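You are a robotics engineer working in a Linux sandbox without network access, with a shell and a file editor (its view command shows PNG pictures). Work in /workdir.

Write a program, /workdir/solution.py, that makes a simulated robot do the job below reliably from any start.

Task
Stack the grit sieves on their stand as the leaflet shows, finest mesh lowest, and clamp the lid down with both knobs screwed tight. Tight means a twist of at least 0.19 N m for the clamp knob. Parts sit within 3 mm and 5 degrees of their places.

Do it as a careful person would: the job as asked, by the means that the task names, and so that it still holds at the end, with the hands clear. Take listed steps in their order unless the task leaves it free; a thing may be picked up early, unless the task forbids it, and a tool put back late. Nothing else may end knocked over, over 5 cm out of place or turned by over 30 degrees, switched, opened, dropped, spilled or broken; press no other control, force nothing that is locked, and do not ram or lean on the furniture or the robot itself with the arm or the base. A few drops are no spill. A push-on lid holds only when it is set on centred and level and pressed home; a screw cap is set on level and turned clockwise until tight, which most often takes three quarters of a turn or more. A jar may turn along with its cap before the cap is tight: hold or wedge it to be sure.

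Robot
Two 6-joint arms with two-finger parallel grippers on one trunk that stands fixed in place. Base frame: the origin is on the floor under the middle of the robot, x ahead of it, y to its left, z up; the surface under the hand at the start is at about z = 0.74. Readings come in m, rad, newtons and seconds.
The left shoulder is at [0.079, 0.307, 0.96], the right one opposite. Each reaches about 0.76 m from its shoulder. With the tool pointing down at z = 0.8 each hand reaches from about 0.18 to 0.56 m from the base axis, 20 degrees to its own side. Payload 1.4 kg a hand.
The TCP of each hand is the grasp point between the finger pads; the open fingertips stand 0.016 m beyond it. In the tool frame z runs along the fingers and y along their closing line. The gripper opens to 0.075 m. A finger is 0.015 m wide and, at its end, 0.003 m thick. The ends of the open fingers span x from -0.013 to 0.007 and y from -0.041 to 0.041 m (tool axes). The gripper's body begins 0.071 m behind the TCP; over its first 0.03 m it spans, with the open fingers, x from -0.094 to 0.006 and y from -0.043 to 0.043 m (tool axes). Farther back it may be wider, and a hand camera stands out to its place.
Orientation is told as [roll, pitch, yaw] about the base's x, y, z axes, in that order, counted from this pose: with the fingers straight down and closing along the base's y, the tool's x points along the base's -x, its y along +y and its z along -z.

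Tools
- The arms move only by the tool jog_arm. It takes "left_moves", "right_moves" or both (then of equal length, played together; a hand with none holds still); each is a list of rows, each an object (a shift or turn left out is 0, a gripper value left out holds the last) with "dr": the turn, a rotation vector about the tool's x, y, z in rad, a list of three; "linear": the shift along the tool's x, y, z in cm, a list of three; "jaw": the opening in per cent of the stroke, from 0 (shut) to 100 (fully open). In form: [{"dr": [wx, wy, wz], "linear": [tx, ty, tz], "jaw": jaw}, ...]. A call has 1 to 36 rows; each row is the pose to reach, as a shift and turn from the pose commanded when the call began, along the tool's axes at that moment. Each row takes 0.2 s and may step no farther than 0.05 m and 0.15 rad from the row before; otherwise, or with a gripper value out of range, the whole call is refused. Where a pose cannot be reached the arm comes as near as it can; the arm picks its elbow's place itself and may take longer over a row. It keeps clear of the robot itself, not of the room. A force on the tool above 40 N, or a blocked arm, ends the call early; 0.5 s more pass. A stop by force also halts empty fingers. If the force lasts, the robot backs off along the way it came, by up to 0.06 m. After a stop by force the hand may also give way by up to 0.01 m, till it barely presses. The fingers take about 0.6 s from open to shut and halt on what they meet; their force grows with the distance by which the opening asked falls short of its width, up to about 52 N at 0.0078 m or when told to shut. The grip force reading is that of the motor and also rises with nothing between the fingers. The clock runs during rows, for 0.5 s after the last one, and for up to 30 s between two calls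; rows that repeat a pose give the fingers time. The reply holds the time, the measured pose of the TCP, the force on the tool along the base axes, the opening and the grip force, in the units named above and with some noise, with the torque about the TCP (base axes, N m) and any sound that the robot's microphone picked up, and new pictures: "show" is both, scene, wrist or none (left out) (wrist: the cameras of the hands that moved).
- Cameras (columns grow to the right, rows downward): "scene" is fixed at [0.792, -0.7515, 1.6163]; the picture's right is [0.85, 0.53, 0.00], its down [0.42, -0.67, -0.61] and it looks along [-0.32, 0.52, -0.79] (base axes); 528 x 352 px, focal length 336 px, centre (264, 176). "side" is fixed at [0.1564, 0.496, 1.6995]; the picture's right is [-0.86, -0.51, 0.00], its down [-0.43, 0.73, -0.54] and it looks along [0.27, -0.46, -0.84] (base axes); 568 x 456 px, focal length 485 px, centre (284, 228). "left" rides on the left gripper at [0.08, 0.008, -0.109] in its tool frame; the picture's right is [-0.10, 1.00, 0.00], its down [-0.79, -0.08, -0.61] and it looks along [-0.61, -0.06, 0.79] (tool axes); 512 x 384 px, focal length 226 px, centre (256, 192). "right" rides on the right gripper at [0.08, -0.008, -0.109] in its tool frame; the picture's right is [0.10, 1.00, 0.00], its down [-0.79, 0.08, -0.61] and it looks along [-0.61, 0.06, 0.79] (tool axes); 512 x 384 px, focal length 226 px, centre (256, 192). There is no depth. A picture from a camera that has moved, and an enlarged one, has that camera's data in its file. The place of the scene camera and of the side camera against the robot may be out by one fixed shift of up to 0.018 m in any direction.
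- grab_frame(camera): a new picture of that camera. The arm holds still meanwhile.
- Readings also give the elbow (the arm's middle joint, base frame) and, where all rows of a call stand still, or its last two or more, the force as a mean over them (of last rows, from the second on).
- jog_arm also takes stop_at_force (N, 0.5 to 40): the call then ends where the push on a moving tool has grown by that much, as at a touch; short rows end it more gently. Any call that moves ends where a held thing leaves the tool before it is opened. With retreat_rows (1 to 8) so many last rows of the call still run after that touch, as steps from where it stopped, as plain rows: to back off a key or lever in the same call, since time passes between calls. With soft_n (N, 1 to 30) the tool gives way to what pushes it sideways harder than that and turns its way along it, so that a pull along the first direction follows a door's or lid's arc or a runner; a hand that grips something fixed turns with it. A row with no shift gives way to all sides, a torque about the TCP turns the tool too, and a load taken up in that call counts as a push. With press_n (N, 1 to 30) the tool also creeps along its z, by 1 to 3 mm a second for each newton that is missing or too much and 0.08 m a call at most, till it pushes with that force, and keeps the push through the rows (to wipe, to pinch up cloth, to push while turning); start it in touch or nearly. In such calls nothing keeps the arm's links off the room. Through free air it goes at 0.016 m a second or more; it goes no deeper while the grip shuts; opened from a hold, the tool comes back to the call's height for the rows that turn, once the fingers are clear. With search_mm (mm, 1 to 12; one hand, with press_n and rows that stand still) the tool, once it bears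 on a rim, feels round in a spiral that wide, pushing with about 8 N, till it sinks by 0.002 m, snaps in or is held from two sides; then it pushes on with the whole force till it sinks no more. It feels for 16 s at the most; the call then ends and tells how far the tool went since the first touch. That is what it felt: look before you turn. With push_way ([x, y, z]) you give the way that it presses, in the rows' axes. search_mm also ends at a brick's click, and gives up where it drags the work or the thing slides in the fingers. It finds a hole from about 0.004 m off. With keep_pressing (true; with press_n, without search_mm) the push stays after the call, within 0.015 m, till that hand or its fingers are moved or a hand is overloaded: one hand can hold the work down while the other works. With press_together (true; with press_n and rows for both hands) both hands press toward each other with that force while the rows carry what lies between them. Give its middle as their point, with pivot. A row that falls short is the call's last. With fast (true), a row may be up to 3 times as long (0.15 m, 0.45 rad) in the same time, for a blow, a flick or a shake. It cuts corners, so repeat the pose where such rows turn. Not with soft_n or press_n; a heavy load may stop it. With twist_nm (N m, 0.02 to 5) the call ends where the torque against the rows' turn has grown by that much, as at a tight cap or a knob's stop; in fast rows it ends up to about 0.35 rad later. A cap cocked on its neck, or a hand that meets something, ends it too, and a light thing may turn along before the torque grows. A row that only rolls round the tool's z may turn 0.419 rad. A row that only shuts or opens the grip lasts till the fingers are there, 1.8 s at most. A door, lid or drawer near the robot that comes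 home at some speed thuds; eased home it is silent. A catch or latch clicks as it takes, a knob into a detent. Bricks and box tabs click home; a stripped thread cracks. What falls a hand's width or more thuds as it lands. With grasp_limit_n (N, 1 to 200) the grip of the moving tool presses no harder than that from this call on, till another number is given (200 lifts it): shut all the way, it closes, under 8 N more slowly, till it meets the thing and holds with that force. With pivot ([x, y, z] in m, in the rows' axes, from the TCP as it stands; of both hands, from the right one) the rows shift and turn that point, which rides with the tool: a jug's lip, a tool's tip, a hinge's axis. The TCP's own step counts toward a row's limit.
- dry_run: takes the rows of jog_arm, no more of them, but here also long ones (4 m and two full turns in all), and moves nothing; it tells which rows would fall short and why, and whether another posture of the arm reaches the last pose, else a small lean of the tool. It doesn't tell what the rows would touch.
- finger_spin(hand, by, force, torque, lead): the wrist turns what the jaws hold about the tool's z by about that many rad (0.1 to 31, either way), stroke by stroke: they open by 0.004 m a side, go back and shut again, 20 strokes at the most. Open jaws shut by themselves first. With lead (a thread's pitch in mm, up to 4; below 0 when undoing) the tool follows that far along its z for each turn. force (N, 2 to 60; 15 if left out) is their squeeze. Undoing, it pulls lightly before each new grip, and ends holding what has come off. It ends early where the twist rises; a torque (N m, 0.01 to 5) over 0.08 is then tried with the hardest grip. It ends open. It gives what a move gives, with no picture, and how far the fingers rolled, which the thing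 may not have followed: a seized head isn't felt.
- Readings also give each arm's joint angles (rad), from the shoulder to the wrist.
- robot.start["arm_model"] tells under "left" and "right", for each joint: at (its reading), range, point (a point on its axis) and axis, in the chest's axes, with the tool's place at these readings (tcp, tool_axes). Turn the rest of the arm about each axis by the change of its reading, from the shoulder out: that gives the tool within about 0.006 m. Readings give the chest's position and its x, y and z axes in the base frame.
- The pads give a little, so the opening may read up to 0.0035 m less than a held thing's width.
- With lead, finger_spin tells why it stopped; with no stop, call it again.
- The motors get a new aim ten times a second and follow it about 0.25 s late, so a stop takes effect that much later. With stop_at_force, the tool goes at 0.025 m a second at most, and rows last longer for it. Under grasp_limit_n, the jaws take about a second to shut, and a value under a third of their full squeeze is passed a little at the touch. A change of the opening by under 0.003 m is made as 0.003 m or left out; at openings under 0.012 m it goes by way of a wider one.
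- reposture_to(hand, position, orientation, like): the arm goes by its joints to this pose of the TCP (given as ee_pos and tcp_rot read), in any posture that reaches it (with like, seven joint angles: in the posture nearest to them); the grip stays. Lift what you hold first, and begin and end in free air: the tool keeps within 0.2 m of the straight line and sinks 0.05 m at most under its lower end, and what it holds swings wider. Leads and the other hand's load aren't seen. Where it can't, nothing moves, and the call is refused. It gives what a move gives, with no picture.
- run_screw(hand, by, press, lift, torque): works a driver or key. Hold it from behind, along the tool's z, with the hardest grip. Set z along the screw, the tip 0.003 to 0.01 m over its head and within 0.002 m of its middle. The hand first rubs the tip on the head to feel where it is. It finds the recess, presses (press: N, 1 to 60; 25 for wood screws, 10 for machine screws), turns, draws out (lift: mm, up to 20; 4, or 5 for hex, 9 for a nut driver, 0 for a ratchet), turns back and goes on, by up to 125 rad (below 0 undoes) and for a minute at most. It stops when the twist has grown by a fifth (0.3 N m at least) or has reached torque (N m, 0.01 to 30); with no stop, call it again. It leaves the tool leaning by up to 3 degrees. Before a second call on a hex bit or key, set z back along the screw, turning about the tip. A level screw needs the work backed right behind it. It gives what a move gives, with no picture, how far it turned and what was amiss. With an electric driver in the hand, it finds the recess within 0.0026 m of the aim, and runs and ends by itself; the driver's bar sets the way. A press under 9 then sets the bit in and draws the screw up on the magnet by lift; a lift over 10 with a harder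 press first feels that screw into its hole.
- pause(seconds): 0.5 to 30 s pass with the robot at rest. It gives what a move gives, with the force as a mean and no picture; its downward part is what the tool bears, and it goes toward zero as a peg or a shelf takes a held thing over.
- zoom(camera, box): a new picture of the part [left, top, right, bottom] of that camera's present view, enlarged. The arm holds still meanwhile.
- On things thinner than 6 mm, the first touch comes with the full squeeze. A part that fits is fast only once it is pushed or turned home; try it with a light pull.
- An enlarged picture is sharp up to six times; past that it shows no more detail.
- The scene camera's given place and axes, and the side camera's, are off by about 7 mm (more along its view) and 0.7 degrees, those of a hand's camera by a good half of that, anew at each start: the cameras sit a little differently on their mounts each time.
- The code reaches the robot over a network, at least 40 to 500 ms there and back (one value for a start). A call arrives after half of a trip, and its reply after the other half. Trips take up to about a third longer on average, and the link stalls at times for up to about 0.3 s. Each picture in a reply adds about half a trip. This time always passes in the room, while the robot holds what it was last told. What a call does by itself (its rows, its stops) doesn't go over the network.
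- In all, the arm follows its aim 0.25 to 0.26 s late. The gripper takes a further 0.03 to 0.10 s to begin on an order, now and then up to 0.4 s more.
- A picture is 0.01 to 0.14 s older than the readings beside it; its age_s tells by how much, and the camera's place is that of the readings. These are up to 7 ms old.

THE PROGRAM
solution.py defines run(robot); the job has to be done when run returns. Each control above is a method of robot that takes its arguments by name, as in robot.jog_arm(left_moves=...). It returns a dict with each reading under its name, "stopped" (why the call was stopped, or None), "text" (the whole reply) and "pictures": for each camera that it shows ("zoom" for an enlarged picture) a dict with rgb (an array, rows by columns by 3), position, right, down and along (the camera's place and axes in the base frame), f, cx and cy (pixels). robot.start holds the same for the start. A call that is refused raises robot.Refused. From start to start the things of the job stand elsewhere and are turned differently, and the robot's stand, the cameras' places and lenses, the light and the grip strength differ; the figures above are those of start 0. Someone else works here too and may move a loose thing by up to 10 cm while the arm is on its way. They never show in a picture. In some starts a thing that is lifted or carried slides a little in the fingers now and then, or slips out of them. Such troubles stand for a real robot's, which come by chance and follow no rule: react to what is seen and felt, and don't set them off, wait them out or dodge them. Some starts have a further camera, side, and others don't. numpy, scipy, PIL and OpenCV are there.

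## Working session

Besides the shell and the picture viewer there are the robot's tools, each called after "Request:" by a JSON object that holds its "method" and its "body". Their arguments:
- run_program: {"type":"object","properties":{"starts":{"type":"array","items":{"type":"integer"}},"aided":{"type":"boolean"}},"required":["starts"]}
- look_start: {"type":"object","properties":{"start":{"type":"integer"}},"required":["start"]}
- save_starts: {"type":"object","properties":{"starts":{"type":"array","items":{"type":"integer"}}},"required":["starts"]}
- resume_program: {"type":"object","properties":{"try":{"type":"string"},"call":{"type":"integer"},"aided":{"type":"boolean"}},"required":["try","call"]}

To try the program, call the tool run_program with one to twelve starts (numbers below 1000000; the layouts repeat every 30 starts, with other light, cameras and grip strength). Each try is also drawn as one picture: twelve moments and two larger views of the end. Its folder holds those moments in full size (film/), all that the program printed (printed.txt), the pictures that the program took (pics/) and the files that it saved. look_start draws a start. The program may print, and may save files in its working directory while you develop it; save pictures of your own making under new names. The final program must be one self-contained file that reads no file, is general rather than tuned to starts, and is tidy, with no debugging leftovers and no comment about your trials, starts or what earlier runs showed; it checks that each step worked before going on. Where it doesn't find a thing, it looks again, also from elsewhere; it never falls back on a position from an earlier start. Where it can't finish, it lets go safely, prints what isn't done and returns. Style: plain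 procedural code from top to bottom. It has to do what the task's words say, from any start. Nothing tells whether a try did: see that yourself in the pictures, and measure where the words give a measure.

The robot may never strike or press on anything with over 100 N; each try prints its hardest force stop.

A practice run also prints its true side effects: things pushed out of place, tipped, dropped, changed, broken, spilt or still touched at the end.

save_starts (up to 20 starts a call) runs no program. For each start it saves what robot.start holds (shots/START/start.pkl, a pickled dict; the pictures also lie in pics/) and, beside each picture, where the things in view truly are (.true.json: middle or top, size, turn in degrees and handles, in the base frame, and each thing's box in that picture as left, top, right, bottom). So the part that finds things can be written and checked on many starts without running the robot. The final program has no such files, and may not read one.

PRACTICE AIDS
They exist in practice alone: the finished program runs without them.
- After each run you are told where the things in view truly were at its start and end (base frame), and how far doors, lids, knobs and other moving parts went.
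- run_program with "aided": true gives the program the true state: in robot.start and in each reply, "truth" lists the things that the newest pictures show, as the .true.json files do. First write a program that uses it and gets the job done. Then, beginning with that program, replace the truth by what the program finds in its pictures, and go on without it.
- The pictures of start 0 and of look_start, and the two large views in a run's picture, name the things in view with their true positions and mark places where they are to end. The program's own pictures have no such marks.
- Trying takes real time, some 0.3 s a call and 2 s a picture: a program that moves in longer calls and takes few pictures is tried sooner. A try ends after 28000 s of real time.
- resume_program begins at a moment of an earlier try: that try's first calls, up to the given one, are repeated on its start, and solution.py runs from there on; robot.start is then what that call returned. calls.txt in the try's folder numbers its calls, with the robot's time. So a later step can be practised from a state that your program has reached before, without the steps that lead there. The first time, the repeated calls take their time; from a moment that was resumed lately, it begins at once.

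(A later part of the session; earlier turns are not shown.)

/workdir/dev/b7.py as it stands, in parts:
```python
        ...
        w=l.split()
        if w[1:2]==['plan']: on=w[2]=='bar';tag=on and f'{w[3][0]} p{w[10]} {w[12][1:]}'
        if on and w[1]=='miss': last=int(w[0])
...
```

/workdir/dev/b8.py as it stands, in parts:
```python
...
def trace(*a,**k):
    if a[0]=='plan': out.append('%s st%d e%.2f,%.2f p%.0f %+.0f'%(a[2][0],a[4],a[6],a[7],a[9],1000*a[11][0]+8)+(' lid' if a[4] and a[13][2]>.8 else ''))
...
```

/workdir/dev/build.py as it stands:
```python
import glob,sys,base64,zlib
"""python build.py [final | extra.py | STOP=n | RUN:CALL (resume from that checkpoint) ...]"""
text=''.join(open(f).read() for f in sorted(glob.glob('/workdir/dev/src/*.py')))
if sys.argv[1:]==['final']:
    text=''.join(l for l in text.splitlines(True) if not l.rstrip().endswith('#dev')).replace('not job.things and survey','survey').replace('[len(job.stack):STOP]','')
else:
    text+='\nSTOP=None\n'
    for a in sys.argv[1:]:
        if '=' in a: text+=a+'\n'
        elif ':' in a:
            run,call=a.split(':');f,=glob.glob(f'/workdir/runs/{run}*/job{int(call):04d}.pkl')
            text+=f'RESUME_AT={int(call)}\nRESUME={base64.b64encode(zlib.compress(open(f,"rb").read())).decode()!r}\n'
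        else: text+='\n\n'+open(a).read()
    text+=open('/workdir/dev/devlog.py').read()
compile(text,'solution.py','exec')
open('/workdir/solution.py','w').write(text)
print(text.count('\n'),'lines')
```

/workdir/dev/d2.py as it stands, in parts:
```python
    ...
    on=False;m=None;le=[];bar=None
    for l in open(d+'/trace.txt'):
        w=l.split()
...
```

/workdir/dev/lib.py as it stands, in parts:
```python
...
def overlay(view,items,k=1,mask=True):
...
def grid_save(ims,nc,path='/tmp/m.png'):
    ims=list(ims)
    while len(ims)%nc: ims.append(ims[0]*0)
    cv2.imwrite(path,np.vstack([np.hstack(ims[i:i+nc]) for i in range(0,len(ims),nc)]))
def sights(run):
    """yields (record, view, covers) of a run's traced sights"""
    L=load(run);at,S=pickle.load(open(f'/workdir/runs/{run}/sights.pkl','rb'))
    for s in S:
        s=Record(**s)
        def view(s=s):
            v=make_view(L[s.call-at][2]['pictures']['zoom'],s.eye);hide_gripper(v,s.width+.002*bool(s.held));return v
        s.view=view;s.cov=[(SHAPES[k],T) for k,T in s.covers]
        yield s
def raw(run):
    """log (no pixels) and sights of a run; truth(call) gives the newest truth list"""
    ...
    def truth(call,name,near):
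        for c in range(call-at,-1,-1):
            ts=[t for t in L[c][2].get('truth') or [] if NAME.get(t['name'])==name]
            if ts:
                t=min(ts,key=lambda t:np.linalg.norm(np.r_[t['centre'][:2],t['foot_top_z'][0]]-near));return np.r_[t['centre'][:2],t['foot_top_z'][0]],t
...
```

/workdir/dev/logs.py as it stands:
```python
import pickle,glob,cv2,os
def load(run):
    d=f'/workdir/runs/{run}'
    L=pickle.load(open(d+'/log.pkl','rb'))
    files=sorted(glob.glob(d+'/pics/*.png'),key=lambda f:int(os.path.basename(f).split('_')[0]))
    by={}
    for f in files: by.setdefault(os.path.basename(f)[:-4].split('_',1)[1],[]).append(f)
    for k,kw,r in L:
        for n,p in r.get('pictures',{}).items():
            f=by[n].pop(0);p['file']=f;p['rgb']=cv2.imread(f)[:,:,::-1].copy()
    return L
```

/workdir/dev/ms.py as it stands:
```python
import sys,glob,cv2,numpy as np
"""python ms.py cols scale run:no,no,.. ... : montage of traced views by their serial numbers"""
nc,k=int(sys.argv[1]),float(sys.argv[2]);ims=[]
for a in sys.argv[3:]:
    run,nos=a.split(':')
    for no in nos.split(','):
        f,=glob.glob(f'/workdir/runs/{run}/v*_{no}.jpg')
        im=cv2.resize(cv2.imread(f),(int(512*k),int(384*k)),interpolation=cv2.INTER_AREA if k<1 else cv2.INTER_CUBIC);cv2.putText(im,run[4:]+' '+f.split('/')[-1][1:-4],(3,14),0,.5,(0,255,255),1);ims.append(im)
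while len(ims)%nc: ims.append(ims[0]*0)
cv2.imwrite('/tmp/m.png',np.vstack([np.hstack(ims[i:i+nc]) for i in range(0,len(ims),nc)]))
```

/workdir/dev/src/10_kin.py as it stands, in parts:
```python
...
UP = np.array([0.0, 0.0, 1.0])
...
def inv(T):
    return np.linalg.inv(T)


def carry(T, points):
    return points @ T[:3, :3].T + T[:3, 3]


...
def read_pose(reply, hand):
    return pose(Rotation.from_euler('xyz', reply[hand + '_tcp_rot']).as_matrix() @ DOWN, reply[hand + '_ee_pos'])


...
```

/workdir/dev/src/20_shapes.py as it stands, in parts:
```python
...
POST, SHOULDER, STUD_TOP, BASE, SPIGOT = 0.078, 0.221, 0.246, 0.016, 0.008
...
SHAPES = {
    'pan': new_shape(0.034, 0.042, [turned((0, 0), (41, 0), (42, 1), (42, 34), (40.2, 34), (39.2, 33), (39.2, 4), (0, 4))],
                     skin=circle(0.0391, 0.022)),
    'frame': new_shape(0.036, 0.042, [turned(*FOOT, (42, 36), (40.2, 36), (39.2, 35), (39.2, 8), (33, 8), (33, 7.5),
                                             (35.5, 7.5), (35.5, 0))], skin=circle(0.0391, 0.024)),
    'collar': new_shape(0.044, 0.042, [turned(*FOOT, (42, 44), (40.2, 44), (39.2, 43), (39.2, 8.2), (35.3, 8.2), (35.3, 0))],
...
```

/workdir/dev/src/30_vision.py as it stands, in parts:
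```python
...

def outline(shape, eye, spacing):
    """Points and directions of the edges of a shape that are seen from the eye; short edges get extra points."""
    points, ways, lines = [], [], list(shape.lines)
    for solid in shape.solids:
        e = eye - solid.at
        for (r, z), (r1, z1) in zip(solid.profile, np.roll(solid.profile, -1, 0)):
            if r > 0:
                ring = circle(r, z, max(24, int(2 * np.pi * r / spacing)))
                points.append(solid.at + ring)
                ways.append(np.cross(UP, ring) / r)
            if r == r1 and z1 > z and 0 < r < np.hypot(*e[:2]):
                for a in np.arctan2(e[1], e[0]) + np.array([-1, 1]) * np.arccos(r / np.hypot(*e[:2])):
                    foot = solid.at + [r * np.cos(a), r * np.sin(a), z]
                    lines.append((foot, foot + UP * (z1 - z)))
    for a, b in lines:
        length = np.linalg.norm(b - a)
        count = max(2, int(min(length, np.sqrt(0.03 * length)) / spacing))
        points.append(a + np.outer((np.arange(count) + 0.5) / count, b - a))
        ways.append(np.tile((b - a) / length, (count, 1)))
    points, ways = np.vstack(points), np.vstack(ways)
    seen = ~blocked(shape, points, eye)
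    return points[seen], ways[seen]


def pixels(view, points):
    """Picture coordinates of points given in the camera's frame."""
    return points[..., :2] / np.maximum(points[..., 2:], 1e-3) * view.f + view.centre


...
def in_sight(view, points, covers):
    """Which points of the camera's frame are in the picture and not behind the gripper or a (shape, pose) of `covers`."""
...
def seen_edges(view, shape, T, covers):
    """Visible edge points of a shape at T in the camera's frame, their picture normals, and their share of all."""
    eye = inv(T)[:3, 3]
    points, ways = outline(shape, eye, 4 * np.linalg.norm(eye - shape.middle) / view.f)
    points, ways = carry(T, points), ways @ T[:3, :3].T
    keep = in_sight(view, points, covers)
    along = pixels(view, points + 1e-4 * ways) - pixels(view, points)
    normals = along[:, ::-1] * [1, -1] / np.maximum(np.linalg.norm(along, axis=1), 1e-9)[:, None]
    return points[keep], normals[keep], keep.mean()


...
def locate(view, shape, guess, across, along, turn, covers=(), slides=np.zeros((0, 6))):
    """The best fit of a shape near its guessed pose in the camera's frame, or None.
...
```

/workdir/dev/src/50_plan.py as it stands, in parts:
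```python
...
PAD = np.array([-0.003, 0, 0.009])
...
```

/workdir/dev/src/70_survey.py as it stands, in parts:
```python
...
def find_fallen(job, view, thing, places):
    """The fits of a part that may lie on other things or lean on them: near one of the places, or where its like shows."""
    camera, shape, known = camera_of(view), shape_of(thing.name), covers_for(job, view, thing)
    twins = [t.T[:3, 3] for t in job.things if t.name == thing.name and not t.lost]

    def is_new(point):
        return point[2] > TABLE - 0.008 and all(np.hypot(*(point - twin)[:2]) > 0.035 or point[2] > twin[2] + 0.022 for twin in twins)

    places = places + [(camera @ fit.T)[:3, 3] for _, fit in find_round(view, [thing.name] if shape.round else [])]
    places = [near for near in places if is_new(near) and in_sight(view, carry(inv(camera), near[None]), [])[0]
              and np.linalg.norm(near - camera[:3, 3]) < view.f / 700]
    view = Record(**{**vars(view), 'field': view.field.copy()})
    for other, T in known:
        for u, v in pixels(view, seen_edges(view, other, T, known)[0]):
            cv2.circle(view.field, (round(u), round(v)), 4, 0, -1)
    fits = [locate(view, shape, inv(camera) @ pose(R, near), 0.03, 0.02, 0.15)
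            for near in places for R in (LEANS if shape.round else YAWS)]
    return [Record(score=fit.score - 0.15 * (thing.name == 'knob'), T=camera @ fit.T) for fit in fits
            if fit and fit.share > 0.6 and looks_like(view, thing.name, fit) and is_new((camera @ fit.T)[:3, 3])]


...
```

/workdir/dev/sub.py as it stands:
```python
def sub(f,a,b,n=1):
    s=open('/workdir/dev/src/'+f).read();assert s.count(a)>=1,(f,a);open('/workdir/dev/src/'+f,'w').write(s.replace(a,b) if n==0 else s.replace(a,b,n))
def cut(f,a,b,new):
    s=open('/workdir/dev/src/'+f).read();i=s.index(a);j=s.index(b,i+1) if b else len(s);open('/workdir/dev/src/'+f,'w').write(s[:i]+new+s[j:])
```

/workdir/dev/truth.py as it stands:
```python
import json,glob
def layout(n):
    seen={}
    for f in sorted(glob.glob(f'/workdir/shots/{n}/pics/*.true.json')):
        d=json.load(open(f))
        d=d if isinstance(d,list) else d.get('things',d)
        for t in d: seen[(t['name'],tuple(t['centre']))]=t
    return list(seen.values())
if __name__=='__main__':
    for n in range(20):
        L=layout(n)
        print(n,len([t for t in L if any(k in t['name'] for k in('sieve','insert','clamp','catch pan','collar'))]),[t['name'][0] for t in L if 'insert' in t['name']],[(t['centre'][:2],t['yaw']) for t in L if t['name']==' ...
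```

View /tmp/m.png

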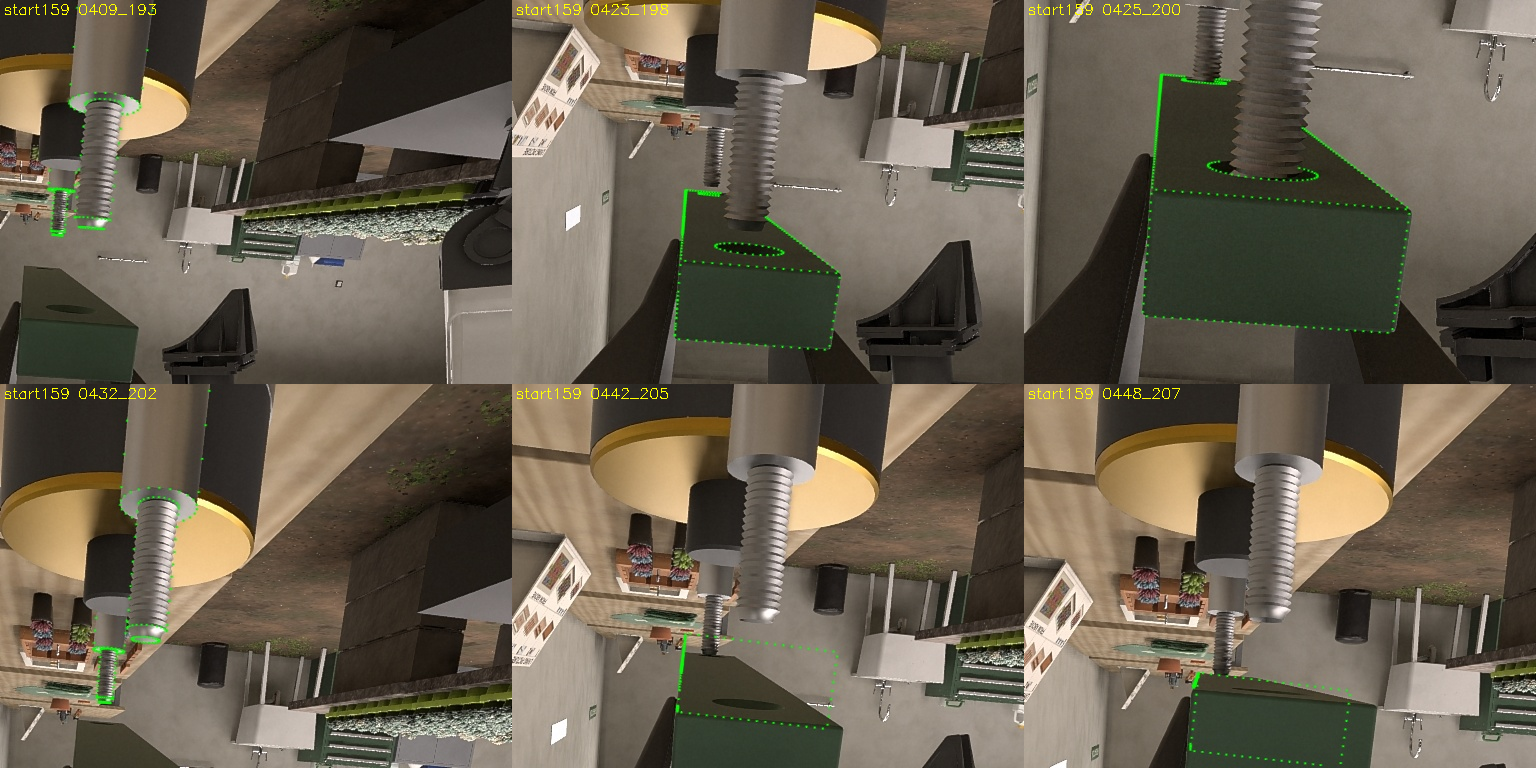

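```bash
cd /workdir/dev; export OMP_NUM_THREADS=1; cat > /tmp/q.py <<'E'
import sys;sys.path.insert(0,'/workdir/dev')
from lib import *
run=sys.argv[1];L,S,truth=raw(run)
for c in range(int(sys.argv[2]),int(sys.argv[3])):
    n,kw,r=L[c];h=sys.argv[4];o=''
    if h+'_ee_pos' in r:
        T=read_pose(r,h);o=f"{np.round(1000*T[:3,3],1)} pitch {np.degrees(np.arccos(-T[2,2])):.1f} q {np.round(r[h+'_joint angles'],2)}"
    elif r.get('pictures'):
        p=r['pictures']['zoom'];o=f"cam {np.round(1000*np.array(p['position']),1)} {np.degrees(np.arccos(-p['along'][2])):.1f} {kw['box']}"
    t=[t for t in r.get('truth') or [] if 'bar' in t['name']]
    print(c,n[:4],o,t and (t[0]['centre'],t[0]['foot_top_z']))
E
python /tmp/q.py 034_start159 421 449 right; python ms.py 2 1 034_start159:203,204
```

```text
421 jog_ [ 473.4   88.7 1005.1] pitch 65.5 q [ 0.55  0.64  0.    1.2   0.46  0.67 -0.67] ([0.467, 0.134, 0.995], [0.989, 1.001])
422 zoom cam [487.5 -43.6 977.6] 102.9 [174, 69, 381, 224] ([0.467, 0.134, 0.995], [0.989, 1.001])
423 zoom cam [487.5 -43.6 977.6] 102.9 [174, 69, 381, 224] ([0.467, 0.134, 0.995], [0.989, 1.001])
424 jog_ [474.1  89.7 996. ] pitch 65.7 q [ 0.56  0.65  0.    1.23  0.42  0.67 -0.67] ([0.468, 0.134, 0.986], [0.98, 0.993])
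425 zoom cam [488.2 -42.2 968.2] 103.0 [210, 127, 338, 223] ([0.468, 0.134, 0.986], [0.98, 0.993])
426 jog_ [ 475.3   88.2 1012.9] pitch 65.5 q [ 0.55  0.65  0.    1.16  0.49  0.67 -0.67] ([0.468, 0.133, 1.002], [0.996, 1.009])
427 jog_ [ 473.4   80.4 1025.3] pitch 59.6 q [ 0.56  0.7   0.    0.95  0.78  0.74 -0.77] ([0.469, 0.123, 1.011], [0.995, 1.026])
428 jog_ [ 473.4   80.4 1025.3] pitch 59.6 q [ 0.56  0.7   0.    0.95  0.78  0.74 -0.77] ([0.469, 0.123, 1.011], [0.995, 1.026])
429 jog_ [ 473.4   80.4 1025.3] pitch 59.6 q [ 0.56  0.7   0.    0.95  0.78  0.74 -0.77] ([0.469, 0.123, 1.011], [0.995, 1.026])
430 zoom cam [ 488.6  -53.8 1011.7] 96.9 [211, 0, 433, 166] ([0.469, 0.123, 1.011], [0.995, 1.026])
431 zoom cam [ 488.6  -53.8 1011.7] 96.9 [211, 0, 433, 166] ([0.469, 0.123, 1.011], [0.995, 1.026])
432 zoom cam [ 488.6  -53.8 1011.7] 96.9 [211, 0, 433, 166] ([0.469, 0.123, 1.011], [0.995, 1.026])
433 jog_ [ 472.4   81.6 1025.1] pitch 59.2 q [ 0.56  0.7   0.    0.94  0.78  0.74 -0.77] ([0.468, 0.124, 1.01], [0.993, 1.026])
434 zoom cam [ 487.8  -52.8 1012. ] 96.5 [154, 6, 403, 193] ([0.468, 0.124, 1.01], [0.993, 1.026])
435 zoom cam [ 487.8  -52.8 1012. ] 96.5 [154, 6, 403, 193] ([0.468, 0.124, 1.01], [0.993, 1.026])
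436 zoom cam [ 487.8  -52.8 1012. ] 96.5 [154, 6, 403, 193] ([0.468, 0.124, 1.01], [0.993, 1.026])
437 jog_ [ 473.3   85.1 1014.7] pitch 59.4 q [ 0.57  0.71  0.    0.98  0.74  0.74 -0.77] ([0.469, 0.128, 1.0], [0.985, 1.016])
438 jog_ [ 473.2   86.3 1012.8] pitch 59.4 q [ 0.57  0.71  0.    0.98  0.73  0.74 -0.77] ([0.469, 0.129, 0.999], [0.985, 1.013])
439 jog_ [ 474.7   83.1 1012.7] pitch 59.2 q [ 0.56  0.71  0.    0.98  0.74  0.74 -0.77] ([0.468, 0.128, 0.999], [0.985, 1.014])
440 zoom cam [ 490.   -51.1 1000.2] 96.6 [178, 44, 377, 193] ([0.468, 0.128, 0.999], [0.985, 1.014])
441 zoom cam [ 490.   -51.1 1000.2] 96.6 [178, 44, 377, 193] ([0.468, 0.128, 0.999], [0.985, 1.014])
442 zoom cam [ 490.   -51.1 1000.2] 96.6 [178, 44, 377, 193] ([0.468, 0.128, 0.999], [0.985, 1.014])
443 jog_ [ 474.    77.1 1012.8] pitch 56.4 q [ 0.56  0.75  0.    0.88  0.87  0.77 -0.82] ([0.467, 0.122, 1.0], [0.986, 1.014])
444 jog_ [ 473.8   75.5 1011.1] pitch 55.6 q [ 0.56  0.75  0.    0.87  0.88  0.78 -0.82] ([0.467, 0.121, 0.999], [0.986, 1.012])
445 jog_ [ 474.    75.2 1010.9] pitch 55.5 q [ 0.56  0.75  0.    0.87  0.88  0.78 -0.82] ([0.467, 0.121, 0.999], [0.986, 1.012])
446 zoom cam [ 489.5  -59.6 1006.6] 93.0 [183, 56, 363, 190] ([0.467, 0.121, 0.999], [0.986, 1.012])
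447 zoom cam [ 489.5  -59.6 1006.6] 93.0 [183, 56, 363, 190] ([0.467, 0.121, 0.999], [0.986, 1.012])
448 zoom cam [ 489.5  -59.6 1006.6] 93.0 [183, 56, 363, 190] ([0.467, 0.121, 0.999], [0.986, 1.012])
```

View /tmp/m.png

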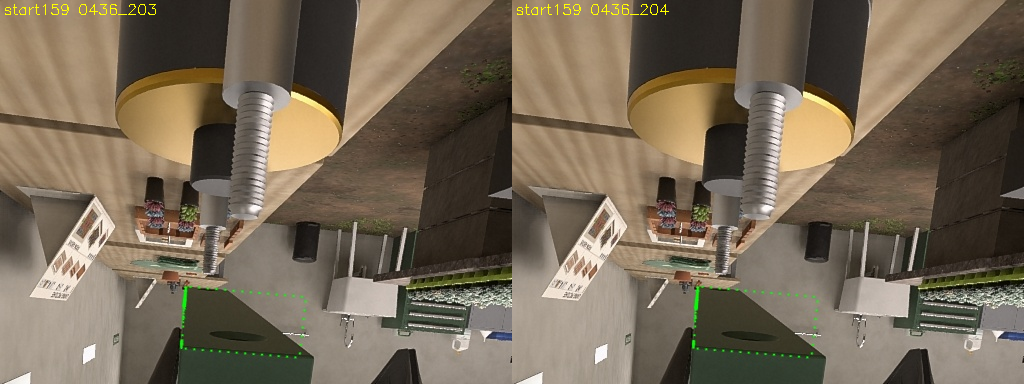

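```bash
cd /workdir/dev; export OMP_NUM_THREADS=1; cat > b10.py <<'E'
from lib import *
import lib,re
"""variants of line sampling: replay held-bar fits; prints errors (ahead, aside) before each lowering and the tilt errors"""
src=open('src/30_vision.py').read();i=src.index('def outline');j=src.index('def pixels');base=src[i:j]
old=base[base.index("        count = max(2, int(min(length"):base.index("        ways.append(np.tile")]
V={'old':old,
'sin':'''        span = np.linalg.norm((a - eye) / np.linalg.norm(a - eye) - (b - eye) / np.linalg.norm(b - eye)) * np.linalg.norm(eye - shape.middle)
        count = max(2, int(min(span, np.sqrt(0.03 * span)) / spacing))
        points.append(a + np.outer((np.arange(count) + 0.5) / count, b - a))
''',
'persp':'''        near, far = np.linalg.norm([a - eye, b - eye], axis=1)
        span = np.linalg.norm((a - eye) / near - (b - eye) / far) * np.linalg.norm(eye - shape.middle)
        count = max(2, int(min(span, np.sqrt(0.03 * span)) / spacing))
        t = (np.arange(count) + 0.5) / count
        points.append(a + np.outer(t * near / (t * near + (1 - t) * far), b - a))
'''}
for run in sys.argv[2:]:
  d='/workdir/runs/'+run;L,_,truth=raw(run);S=list(sights(run));views={}
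  for var in sys.argv[1].split(','):
    exec(base.replace(old,V[var]),vars(lib))
    on=False;last=None;G=None;new={};tl=[];marg=[]
    for s in S:
        if s.held!='bar': G=None
        elif s.name=='bar' and s.call not in new:
            if G is None: G=inv(s.camera)@s.T
            v=views[s.call]=views.get(s.call) or s.view();x,y,z=inv(s.eye)[:3,:3].T;lever=carry(G,SHAPES['bar'].middle)-carry(inv(s.eye),PAD)
            slides=np.array([np.r_[0.004*x,0,0,0],np.r_[0.004*z,0,0,0],0.1*np.r_[np.cross(y,lever),y]])
            f=locate(v,SHAPES['bar'],G,.002,.002,.03,s.cov);g=locate(v,SHAPES['bar'],G,.001,.001,.02,s.cov,slides=slides)
            marg.append(g.score-f.score)
            if g and (not f or g.score>f.score+.06): f=g
            if f.score>.25: G=f.T
            new[s.call]=(s,v,f,G);tb=truth(s.call,'bar',s.T[:3,3])[1]
            tl.append(np.degrees(abs((s.camera@G)[2,0])-(np.ptp(tb['foot_top_z'])-.012)/.19))
    o=[]
    for l in open(d+'/trace.txt'):
        w=l.split()
        if w[1:2]==['plan']: on=w[2]=='bar'
        if w[1:3]==['plan','bar'] and not o: tag=f'{w[3][0]} p{w[10]}'
        if on and w[1]=='miss': last=int(w[0])
        if on and w[1]=='down' and last and len(o)<4:
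            b,v,f,G=new[last];W=b.camera@G
            s=[s for s in S if s.call<=last and s.name=='stand'][-1]
            SW=s.camera@locate(s.view(),SHAPES['stand'],inv(s.camera)@s.T,*s.sds,s.cov).T
            (pb,tb),(ps,ts)=truth(last,'bar',b.T[:3,3]),truth(last,'stand',s.T[:3,3])
            x=SW[:3,0]*np.sign(SW[:3,0]@b.camera[:3,2]);R=np.array([x,np.cross(UP,x),UP])
            bel=W[:3,3]-carry(SW,UP*SHOULDER);tru=np.array(tb['centre'])-UP*.006-ps-UP*SHOULDER
            o.append('%.1f,%.1f'%tuple(1000*R@(bel-tru))[:2]);last=None
    print(run[9:],tag,'%-5s'%var,'sc %.2f'%np.mean([n[2].score for n in new.values()]),'marg %.2f'%max(marg),'tilt %.1f %.1f'%(np.median(np.abs(tl)),np.abs(tl).max()),*o,flush=True)
E
(python b10.py old,sin,persp 034_start159 034_start175 034_start182 034_start165 034_start166 034_start158 > /tmp/o1 &  python b10.py old,sin,persp 034_start168 033_start152 033_start148 034_start161 034_start167 > /tmp/o2; wait); cat /tmp/o1 /tmp/o2
```

```text
159 r p65.0 old   sc 0.78 marg 0.46 tilt 0.4 3.8 0.6,-0.5 1.1,0.4 -0.3,4.3 0.8,1.4
159 r p65.0 sin   sc 0.69 marg 0.47 tilt 0.6 4.3 0.5,-0.6 -0.4,3.7 -0.0,4.6 -0.8,6.0
159 r p65.0 persp sc 0.72 marg 0.48 tilt 0.6 3.1 0.4,-0.6 0.1,4.1 0.0,4.8 -0.7,6.1
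175 r p65.0 old   sc 0.69 marg 0.27 tilt 0.2 2.6 0.4,0.2
175 r p65.0 sin   sc 0.67 marg 0.00 tilt 0.2 0.5 -0.7,-0.0
175 r p65.0 persp sc 0.75 marg 0.15 tilt 5.1 6.9 4.9,0.8
182 l p70.0 old   sc 0.61 marg 0.00 tilt 0.2 0.6 0.3,0.4
182 l p70.0 sin   sc 0.57 marg 0.01 tilt 0.1 0.6 0.6,0.4
182 l p70.0 persp sc 0.57 marg 0.01 tilt 0.1 0.6 0.3,0.3
165 l p80.0 old   sc 0.64 marg 0.05 tilt 0.4 1.6 4.2,-0.6
165 l p80.0 sin   sc 0.65 marg 0.06 tilt 0.9 1.8 4.1,-0.6
165 l p80.0 persp sc 0.64 marg 0.12 tilt 0.8 1.7 4.3,-0.6
166 r p65.0 old   sc 0.69 marg 0.20 tilt 0.3 5.0 1.2,-0.7
166 r p65.0 sin   sc 0.64 marg 0.01 tilt 0.2 0.8 -1.5,-0.7
166 r p65.0 persp sc 0.62 marg 0.00 tilt 0.2 0.7 0.7,-0.2
158 r p40.0 old   sc 0.66 marg 0.00 tilt 0.4 0.6 3.1,0.3
158 r p40.0 sin   sc 0.66 marg 0.14 tilt 0.5 15.9 3.2,0.3
158 r p40.0 persp sc 0.64 marg 0.01 tilt 0.4 0.6 3.5,0.3
168 r p70.0 old   sc 0.64 marg 0.39 tilt 0.3 0.4 0.0,-0.5
168 r p70.0 sin   sc 0.61 marg 0.33 tilt 0.3 0.4 -0.7,1.3
168 r p70.0 persp sc 0.60 marg 0.25 tilt 0.3 0.5 -0.5,1.3
152 l p70.0 old   sc 0.54 marg 0.05 tilt 0.2 0.7 0.2,-0.1 -1.1,-0.5 0.9,-0.3 0.9,0.4
152 l p70.0 sin   sc 0.54 marg 0.05 tilt 1.1 2.0 2.0,-1.1 2.5,-1.0 2.8,-0.9 2.7,-0.8
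152 l p70.0 persp sc 0.55 marg 0.11 tilt 1.2 2.0 2.1,-1.1 2.5,-1.0 2.9,-1.4 2.8,-0.7
148 l p60.0 old   sc 0.78 marg 0.57 tilt 0.6 9.3 2.4,0.3 3.1,-2.5 2.5,-5.5 -0.9,-4.9
148 l p60.0 sin   sc 0.71 marg 0.18 tilt 0.6 4.8 -0.1,1.9 0.6,-0.6 0.0,-0.4 3.4,-0.8
148 l p60.0 persp sc 0.74 marg 0.17 tilt 0.6 9.6 -1.3,-0.7 0.3,-1.2 -1.2,-2.3 3.0,-1.2
161 l p45.0 old   sc 0.68 marg 0.03 tilt 0.2 0.5 0.9,0.6
161 l p45.0 sin   sc 0.62 marg 0.02 tilt 0.2 1.1 0.8,0.6
161 l p45.0 persp sc 0.63 marg 0.08 tilt 0.2 0.4 0.7,0.6
167 r p45.0 old   sc 0.71 marg 0.18 tilt 0.3 0.4 6.6,0.4
167 r p45.0 sin   sc 0.81 marg 0.26 tilt 5.6 11.2 3.0,0.4
167 r p45.0 persp sc 0.78 marg 0.23 tilt 0.3 0.4 6.9,0.4
```

```bash
cd /workdir/dev; export OMP_NUM_THREADS=1; python b7.py 034_start165 034_start167 034_start158 034_start175 034_start166 034_start168; for r in 165 167 158; do sed -n '/plan bar/,/plan knob/p' ../runs/034_start$r/trace.txt | grep -E "see stand|miss|down|rock|aside" | cut -c1-100 | tail -9; done
```

```text
165 l p80.0 -0.069 409 sc 0.62 was 0.62 err [ 4.2 -0.6  0.7] 0.1
167 r p45.0 -0.093 348 sc 0.87 was 0.68 err [ 6.6  0.4 -2.3] 0.1
158 r p40.0 -0.093 460 sc 0.67 was 0.62 err [ 3.1  0.3 -0.1] 0.5
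175 r p65.0 -0.049 406 sc 0.57 was 0.57 err [0.4 0.2 0.4] 0.2
166 r p65.0 -0.049 398 sc 0.72 was 0.72 err [ 1.2 -0.7  0.8] -0.1
168 r p70.0 -0.049 396 sc 0.66 was 0.66 err [ 0.  -0.5  1.2] 0.2
389 aside [-0 -0 0]
392   see stand sc 0.54 sh 0.14 d [-3.1 -0.8 -0.2] tilt 0.3 sd [0.3 0.4 0.1] v0392_192.jpg
394 miss [-1.2 4.0 9.5] tilt 1.6 yaw 0.247
398 miss [0.1 -1.8 0.7] tilt 1.4 yaw 0.0103
401 miss [-0.8 0.1 -2.2] tilt 2.0 yaw -0.208
405 miss [-1.0 -0.1 2.1] tilt 0.26 yaw -0.289
409 miss [0.5 -0.7 0.4] tilt 0.5 yaw 0.133
411 down [0.5 -1.2 0.9] tilt 0.46
413 down [0.1 -1.6 -0.1] tilt 1.0
336 aside [-0.029 0.006 0.02]
339   see stand sc 0.45 sh 0.30 d [-0.6 -0.3 0.9] tilt 0.3 sd [0.3 0.9 0.3] v0339_172.jpg
341 miss [-3.2 1.1 10.7] tilt 0.23 yaw 0.199
345 miss [-0.8 -0.8 -0.5] tilt 0.207 yaw -0.0452
348 miss [0.1 -0.3 -0.6] tilt 0.179 yaw 0.0987
350 down [0.7 0.5 -0.4] tilt 0.349
352 down [1.1 4.8 -1.8] tilt 0.334
433 aside [-0.028 0.035 0]
437   see stand sc 0.40 sh 0.34 d [-0.4 1.0 1.7] tilt 0.4 sd [0.4 0.7 0.3] v0437_191.jpg
440 miss [-5.4 0.5 11.5] tilt 0.26 yaw 0.477
445 miss [0.8 0.7 -0.4] tilt 0.314 yaw -0.367
450 miss [0.5 -0.8 0] tilt 0.256 yaw 0.103
455 miss [0.3 1.4 1.2] tilt 0.151 yaw 0.0305
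460 miss [0.1 -0.3 -0.2] tilt 0.0535 yaw -0.253
463 down [0.4 1.0 1.2] tilt 0.382
466 down [1.3 0.9 -0.6] tilt 0.347
```

View /tmp/m.png

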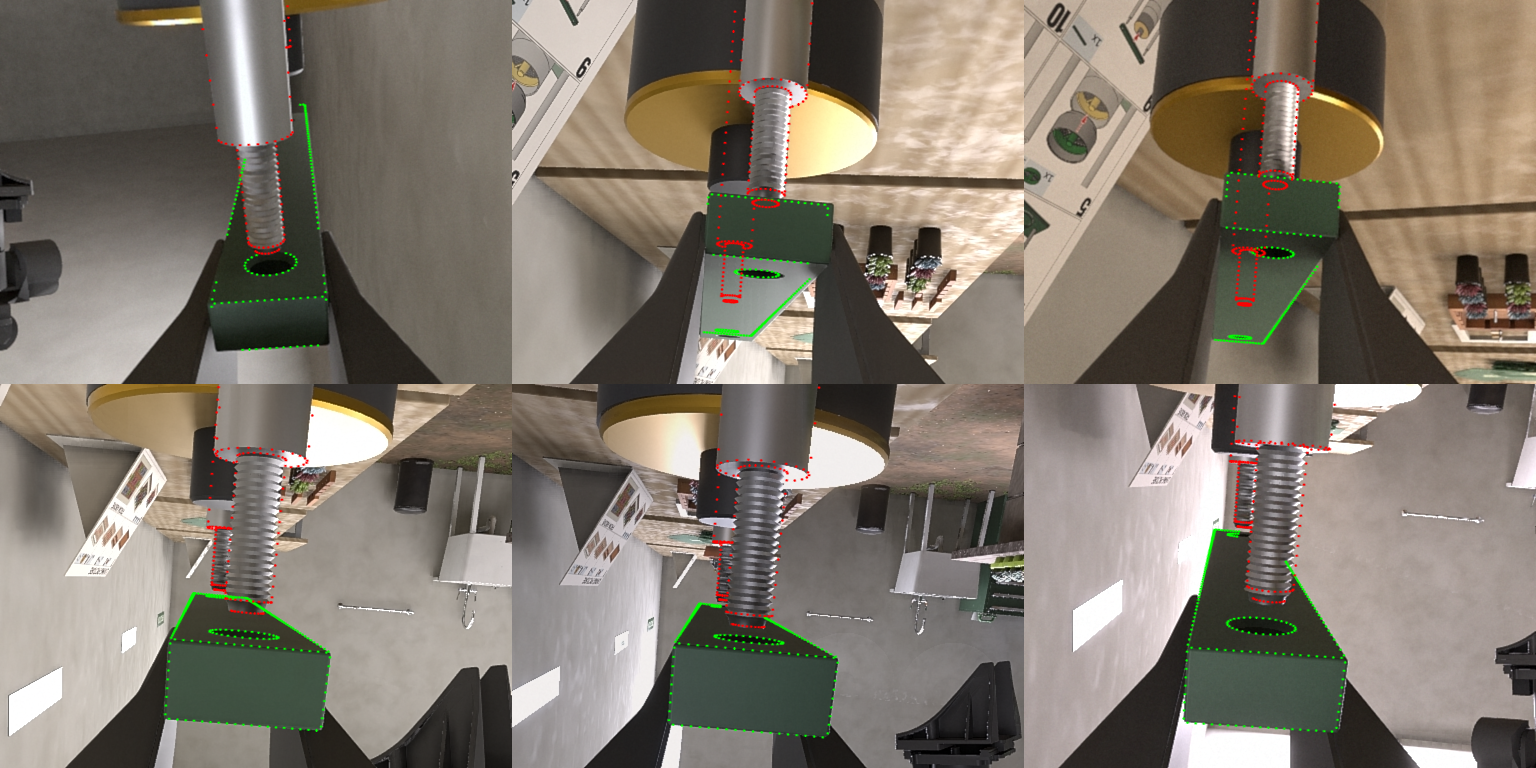

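```bash
cd /workdir/dev; export OMP_NUM_THREADS=1; python - <<'E'
s=open('b10.py').read()
s=s.replace("    exec(base.replace(old,V[var]),vars(lib))\n","    lib.seen_edges=SE[var]\n")
s=s.replace("for run in sys.argv[2:]:","""def even(cell,k):
    def se(view,shape,T,covers):
        if shape is not SHAPES['bar']: return SE['old'](view,shape,T,covers)
        eye=inv(T)[:3,3]
        points,ways=outline(shape,eye,k*np.linalg.norm(eye-shape.middle)/view.f)
        points,ways=carry(T,points),ways@T[:3,:3].T
        first=np.sort(np.unique(pixels(view,points)//cell,axis=0,return_index=True)[1]);points,ways=points[first],ways[first]
        keep=in_sight(view,points,covers)
        along=pixels(view,points+1e-4*ways)-pixels(view,points)
        normals=along[:,::-1]*[1,-1]/np.maximum(np.linalg.norm(along,axis=1),1e-9)[:,None]
        return points[keep],normals[keep],keep.mean()
    return se
SE={'old':seen_edges,'c4k4':even(4,4),'c6k2':even(6,2)}
for run in sys.argv[2:]:""")
open('b10.py','w').write(s)
E
(python b10.py c4k4,c6k2 034_start159 034_start175 034_start182 034_start165 034_start166 034_start158 > /tmp/o1 &  python b10.py c4k4,c6k2 034_start168 033_start152 033_start148 034_start161 034_start167 > /tmp/o2; wait); cat /tmp/o1 /tmp/o2
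```

```text
159 r p65.0 c4k4  sc 0.73 marg 0.49 tilt 0.6 3.9 0.6,-0.6 1.2,2.1 -0.4,5.3 -0.7,4.8
159 r p65.0 c6k2  sc 0.73 marg 0.43 tilt 0.6 3.2 0.6,-0.6 -0.2,5.5 -0.4,5.4 -0.7,5.8
175 r p65.0 c4k4  sc 0.67 marg 0.03 tilt 0.2 0.3 0.0,0.1
175 r p65.0 c6k2  sc 0.69 marg 0.01 tilt 0.3 0.5 -0.6,0.0
182 l p70.0 c4k4  sc 0.60 marg 0.01 tilt 0.2 0.6 0.4,0.3
182 l p70.0 c6k2  sc 0.59 marg 0.01 tilt 0.2 0.6 0.2,0.3
165 l p80.0 c4k4  sc 0.65 marg 0.01 tilt 0.7 1.7 4.2,-0.5
165 l p80.0 c6k2  sc 0.66 marg 0.10 tilt 0.6 1.6 4.2,-0.6
166 r p65.0 c4k4  sc 0.66 marg 0.08 tilt 0.2 0.7 0.9,-0.7
166 r p65.0 c6k2  sc 0.66 marg 0.09 tilt 0.2 0.6 0.8,-0.7
158 r p40.0 c4k4  sc 0.65 marg 0.01 tilt 0.4 0.6 3.1,0.3
158 r p40.0 c6k2  sc 0.68 marg 0.14 tilt 0.5 15.9 2.9,-0.0
168 r p70.0 c4k4  sc 0.63 marg 0.32 tilt 0.3 0.4 0.0,-0.5
168 r p70.0 c6k2  sc 0.62 marg 0.28 tilt 0.3 0.6 1.4,-0.9
152 l p70.0 c4k4  sc 0.53 marg 0.03 tilt 1.2 2.0 2.0,-1.2 2.4,-1.5 2.7,-1.4 2.7,-0.7
152 l p70.0 c6k2  sc 0.57 marg 0.03 tilt 1.3 1.8 1.9,-0.6 2.4,-1.0 2.7,-1.4 2.7,-0.7
148 l p60.0 c4k4  sc 0.72 marg 0.21 tilt 0.6 3.2 2.8,-1.1 -0.2,-1.2 -1.1,-1.4 2.9,-0.5
148 l p60.0 c6k2  sc 0.71 marg 0.11 tilt 0.6 3.9 2.5,-0.8 3.2,-1.4 2.3,-0.6 3.2,-1.4
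161 l p45.0 c4k4  sc 0.66 marg 0.03 tilt 0.2 0.5 1.0,0.5
161 l p45.0 c6k2  sc 0.62 marg 0.03 tilt 0.2 0.5 0.9,0.6
167 r p45.0 c4k4  sc 0.82 marg 0.26 tilt 0.3 0.7 6.6,0.4
167 r p45.0 c6k2  sc 0.79 marg 0.11 tilt 0.3 0.4 6.7,0.1
```

```bash
cd /workdir/dev; export OMP_NUM_THREADS=1; python - <<'E'
s=open('b10.py').read()
s=s.replace("            marg.append(g.score-f.score)\n","""            marg.append(g.score-f.score)
            if os.environ.get('V') and marg[-1]>.06:
                print('  ',s.call,'f %.2f %.2f g %.2f %.2f'%(f.score,f.share,g.score,g.share),np.round(1000*(inv(G)@g.T)[:3,3],1))
                ims+=[overlay(v,[(SHAPES['bar'],f.T,(0,0,255),s.cov),(SHAPES['bar'],g.T,(0,255,0),s.cov)])]
""").replace("for run in sys.argv[2:]:","ims=[]\nfor run in sys.argv[2:]:")+"if ims: grid_save(ims[:6],3)\n"
open('b10.py','w').write(s)
E
V=1 python b10.py c4k4 034_start167 034_start168 034_start166 034_start159
```

```text
   341 f 0.73 0.72 g 0.92 0.70 [ 4.1 -0.1 -2. ]
   348 f 0.72 0.69 g 0.86 0.69 [ 3.6 -0.  -1.7]
   352 f 0.61 0.60 g 0.87 0.71 [ 4.7 -0.1 -2.7]
167 r p45.0 c4k4  sc 0.82 marg 0.26 tilt 0.3 0.7 6.6,0.4
   370 f 0.28 0.86 g 0.60 0.88 [-0.7 -0.  -5.5]
168 r p70.0 c4k4  sc 0.63 marg 0.32 tilt 0.3 0.4 0.0,-0.5
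   350 f 0.54 0.85 g 0.63 0.86 [-0.1  0.1 -0. ]
166 r p65.0 c4k4  sc 0.66 marg 0.08 tilt 0.2 0.7 0.9,-0.7
   448 f 0.33 0.76 g 0.82 0.56 [ 0.4 -0.   2.2]
   506 f 0.69 1.00 g 0.78 1.00 [-0.4  0.  -4.6]
159 r p65.0 c4k4  sc 0.73 marg 0.49 tilt 0.6 3.9 0.6,-0.6 1.2,2.1 -0.4,5.3 -0.7,4.8
```

View /tmp/m.png

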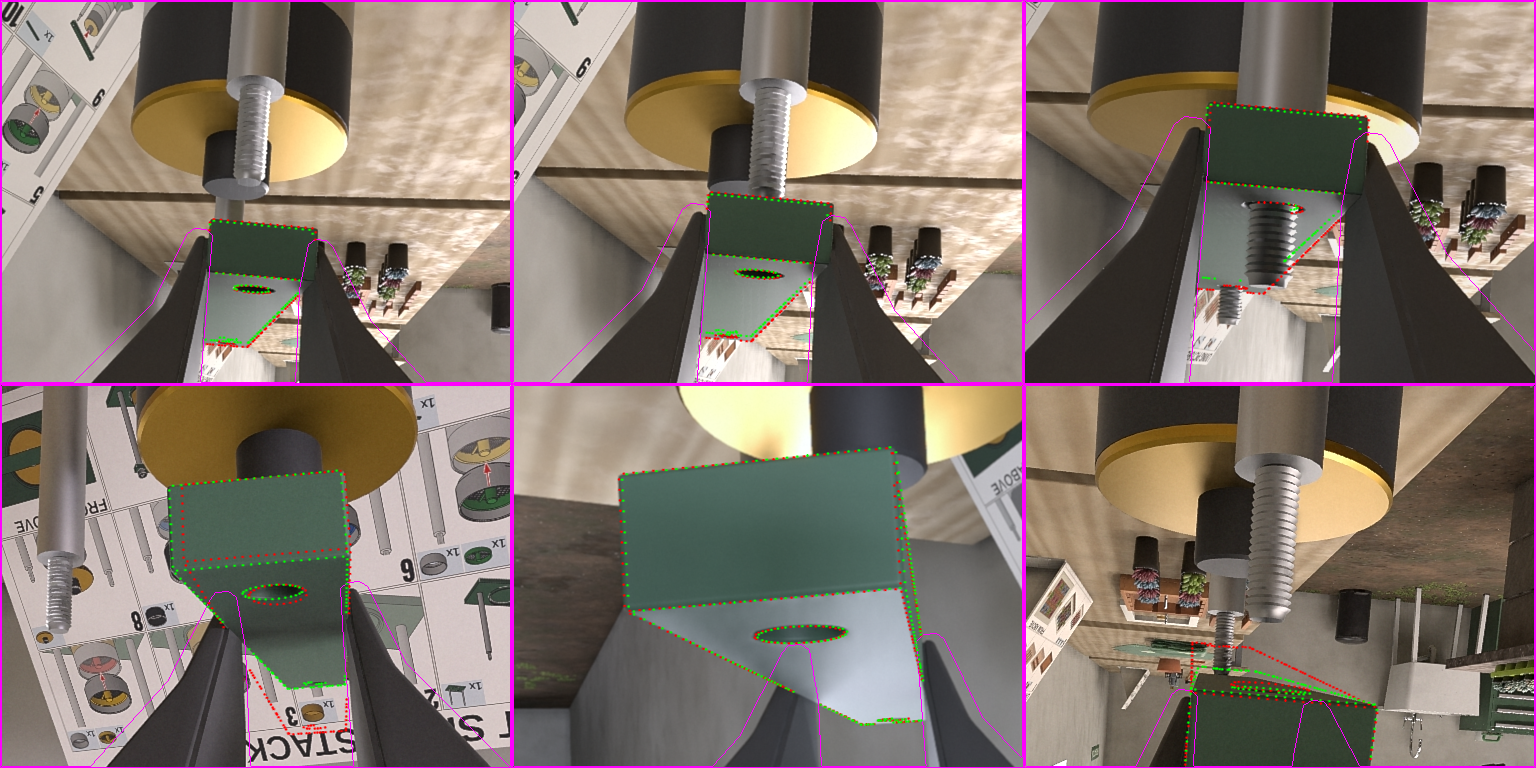

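```bash
cd /workdir/dev; export OMP_NUM_THREADS=1; python - <<'E'
from sub import *
sub('30_vision.py','''    keep = in_sight(view, points, covers)
    along = pixels''','''    if shape is SHAPES['bar']:
        # Seen along its length, many of its points fall on the same few pixels; they count once.
        first = np.sort(np.unique(pixels(view, points) // 4, axis=0, return_index=True)[1])
        points, ways = points[first], ways[first]
    keep = in_sight(view, points, covers)
    along = pixels''')
sub('70_survey.py',"0.15 * (thing.name == 'knob'), T","0.15 * (thing.name in ('knob', 'bar')), T")
E
grep -n "seen_edges\|outline(" src/40_find.py; ls ../runs/034_start159/job*|tail -8; sed -n '/^def find_flat/,/^def /p' src/40_find.py
```

```text
../runs/034_start159/job0340.pkl
../runs/034_start159/job0375.pkl
../runs/034_start159/job0394.pkl
../runs/034_start159/job0533.pkl
../runs/034_start159/job0538.pkl
../runs/034_start159/job0552.pkl
../runs/034_start159/job0565.pkl
../runs/034_start159/job0575.pkl
def find_flat(views, name):
    """The likeliest pose of the bar, the stand or the leaflet, from the colours of the table in all the pictures."""
    votes = seen = np.zeros(FLOOR_PLAN.shape[:2])
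    for view in views:
        rgb, valid = from_above(view, camera_of(view), 0.0 if name == 'leaflet' else 0.013)
        colour = tint(rgb)
        wood = valid & is_wood(colour)
        if wood.sum() > 500:
            colour -= np.median(colour[wood], 0)
            like = colour[..., 1] - colour[..., 0] > 0.13 if name == 'leaflet' else colour_gap(colour, name) < 1
            votes, seen = votes + (like & valid), seen + valid
    share, rest = (cv2.resize(np.float32(count / (seen + 0.3)), None, fx=0.5, fy=0.5, interpolation=cv2.INTER_AREA)
                   for count in (votes, seen - votes))
    half, yaws = {'bar': ((0.012, 0.095), range(0, 180, 3)), 'stand': ((0.06, 0.1), range(0, 180, 3)),
                  'leaflet': ((0.05, 0.21), range(-30, 31, 2))}[name]
    reach = int((half[1] + 0.04) / (2 * CELL))
    x, y = np.mgrid[-reach:reach + 1, -reach:reach + 1] * 2 * CELL
    best = []
    for yaw in np.radians(yaws):
        out = np.maximum(abs(x * np.cos(yaw) + y * np.sin(yaw)) - half[0], abs(y * np.cos(yaw) - x * np.sin(yaw)) - half[1])
        inside, border = out < 0, (out >= 0) & (out < 0.016) & ((x * np.cos(yaw) + y * np.sin(yaw) < 0) | (name != 'leaflet'))
        match = np.prod([cv2.filter2D(image, -1, mask / mask.sum(), borderType=cv2.BORDER_CONSTANT)
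                         for image, mask in ((share, inside), (rest, border))], 0)
        i, j = np.unravel_index(match.argmax(), match.shape)
        best.append((match[i, j], *(FLOOR_PLAN[2 * i, 2 * j] + CELL / 2), yaw))
    match, x, y, yaw = max(best)
    trace('flat', name, match, level=2)  #dev
    if match < 0.15:
        return None
    return upright(x, y, TABLE, yaw) @ (upright(0.052, 0, 0) if name == 'leaflet' else upright(0, 0, 0, np.pi / 2))


# ---------------------------------------------------------------- the map, and the arms' errors

def new_spot(name, T):
```

```bash
cd /workdir/dev; python build.py 034_start159:533
```

```text
1801 lines
```

Request:
{"method": "resume_program", "body": {"try": "034_start159", "call": 533, "aided": true}}

```text
start 159: the program ran to its end; ended at 1739 s after 368 calls; force stops 0; side effects: none; picture: runs/035_start159/film.png
truly, at the start (base frame, m): sieve stand middle [0.468, 0.135, 0.863], turned -88.0 degrees; catch pan middle [0.31, 0.234, 0.757], turned -108.0 degrees; sieve frame middle [0.283, 0.071, 0.758], turned -79.0 degrees; red mesh insert middle [0.604, 0.049, 0.752], turned -15.0 degrees; sieve frame middle [0.485, 0.358, 0.758], turned -142.0 degrees; yellow mesh insert middle [0.352, -0.219, 0.752], turned -177.0 degrees; sieve frame middle [0.606, 0.538, 0.758], turned 119.0 degrees; green mesh insert middle [0.302, -0.103, 0.752], turned 139.0 degrees; sieve frame middle [0.341, 0.371, 0.758], turned -24.0 degrees; blue mesh insert middle [0.367, -0.369, 0.752], turned -124.0 degrees; filling collar middle [0.387, 0.498, 0.762], turned 110.0 degrees; sieve lid middle [0.522, -0.341, 0.755], turned 165.0 degrees; clamp bar middle [0.545, -0.103, 0.746], turned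 -154.0 degrees; clamp knob middle [0.445, -0.011, 0.747], turned 98.0 degrees; clamp knob middle [0.607, -0.242, 0.747], turned -32.0 degrees
truly, at the end (base frame, m): sieve stand middle [0.468, 0.135, 0.863], turned -88.0 degrees; catch pan middle [0.468, 0.135, 0.773], turned -118.0 degrees; sieve frame middle [0.468, 0.135, 0.8], turned -96.0 degrees; red mesh insert middle [0.467, 0.136, 0.802], turned -22.0 degrees; sieve frame middle [0.468, 0.135, 0.828], turned 148.0 degrees; yellow mesh insert middle [0.468, 0.134, 0.83], turned -125.0 degrees; sieve frame middle [0.468, 0.135, 0.884], turned 67.0 degrees; green mesh insert middle [0.466, 0.135, 0.858], turned -168.0 degrees; sieve frame middle [0.468, 0.135, 0.856], turned -95.0 degrees; blue mesh insert middle [0.469, 0.136, 0.886], turned -83.0 degrees; filling collar middle [0.469, 0.135, 0.916], turned 35.0 degrees; sieve lid middle [0.468, 0.135, 0.945], turned -143.0 degrees; clamp bar middle [0.468, 0.134, 0.967], turned -88.0 degrees; clamp knob middle [0.47, 0.057, 0.98], turned 71.0 degrees; clamp knob middle [0.465, 0.213, 0.98], turned 30.0 degrees
A knob bears a twist of 0.43 N m.
A knob bears a twist of 0.31 N m.
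The sieves are stacked and clamped.
```

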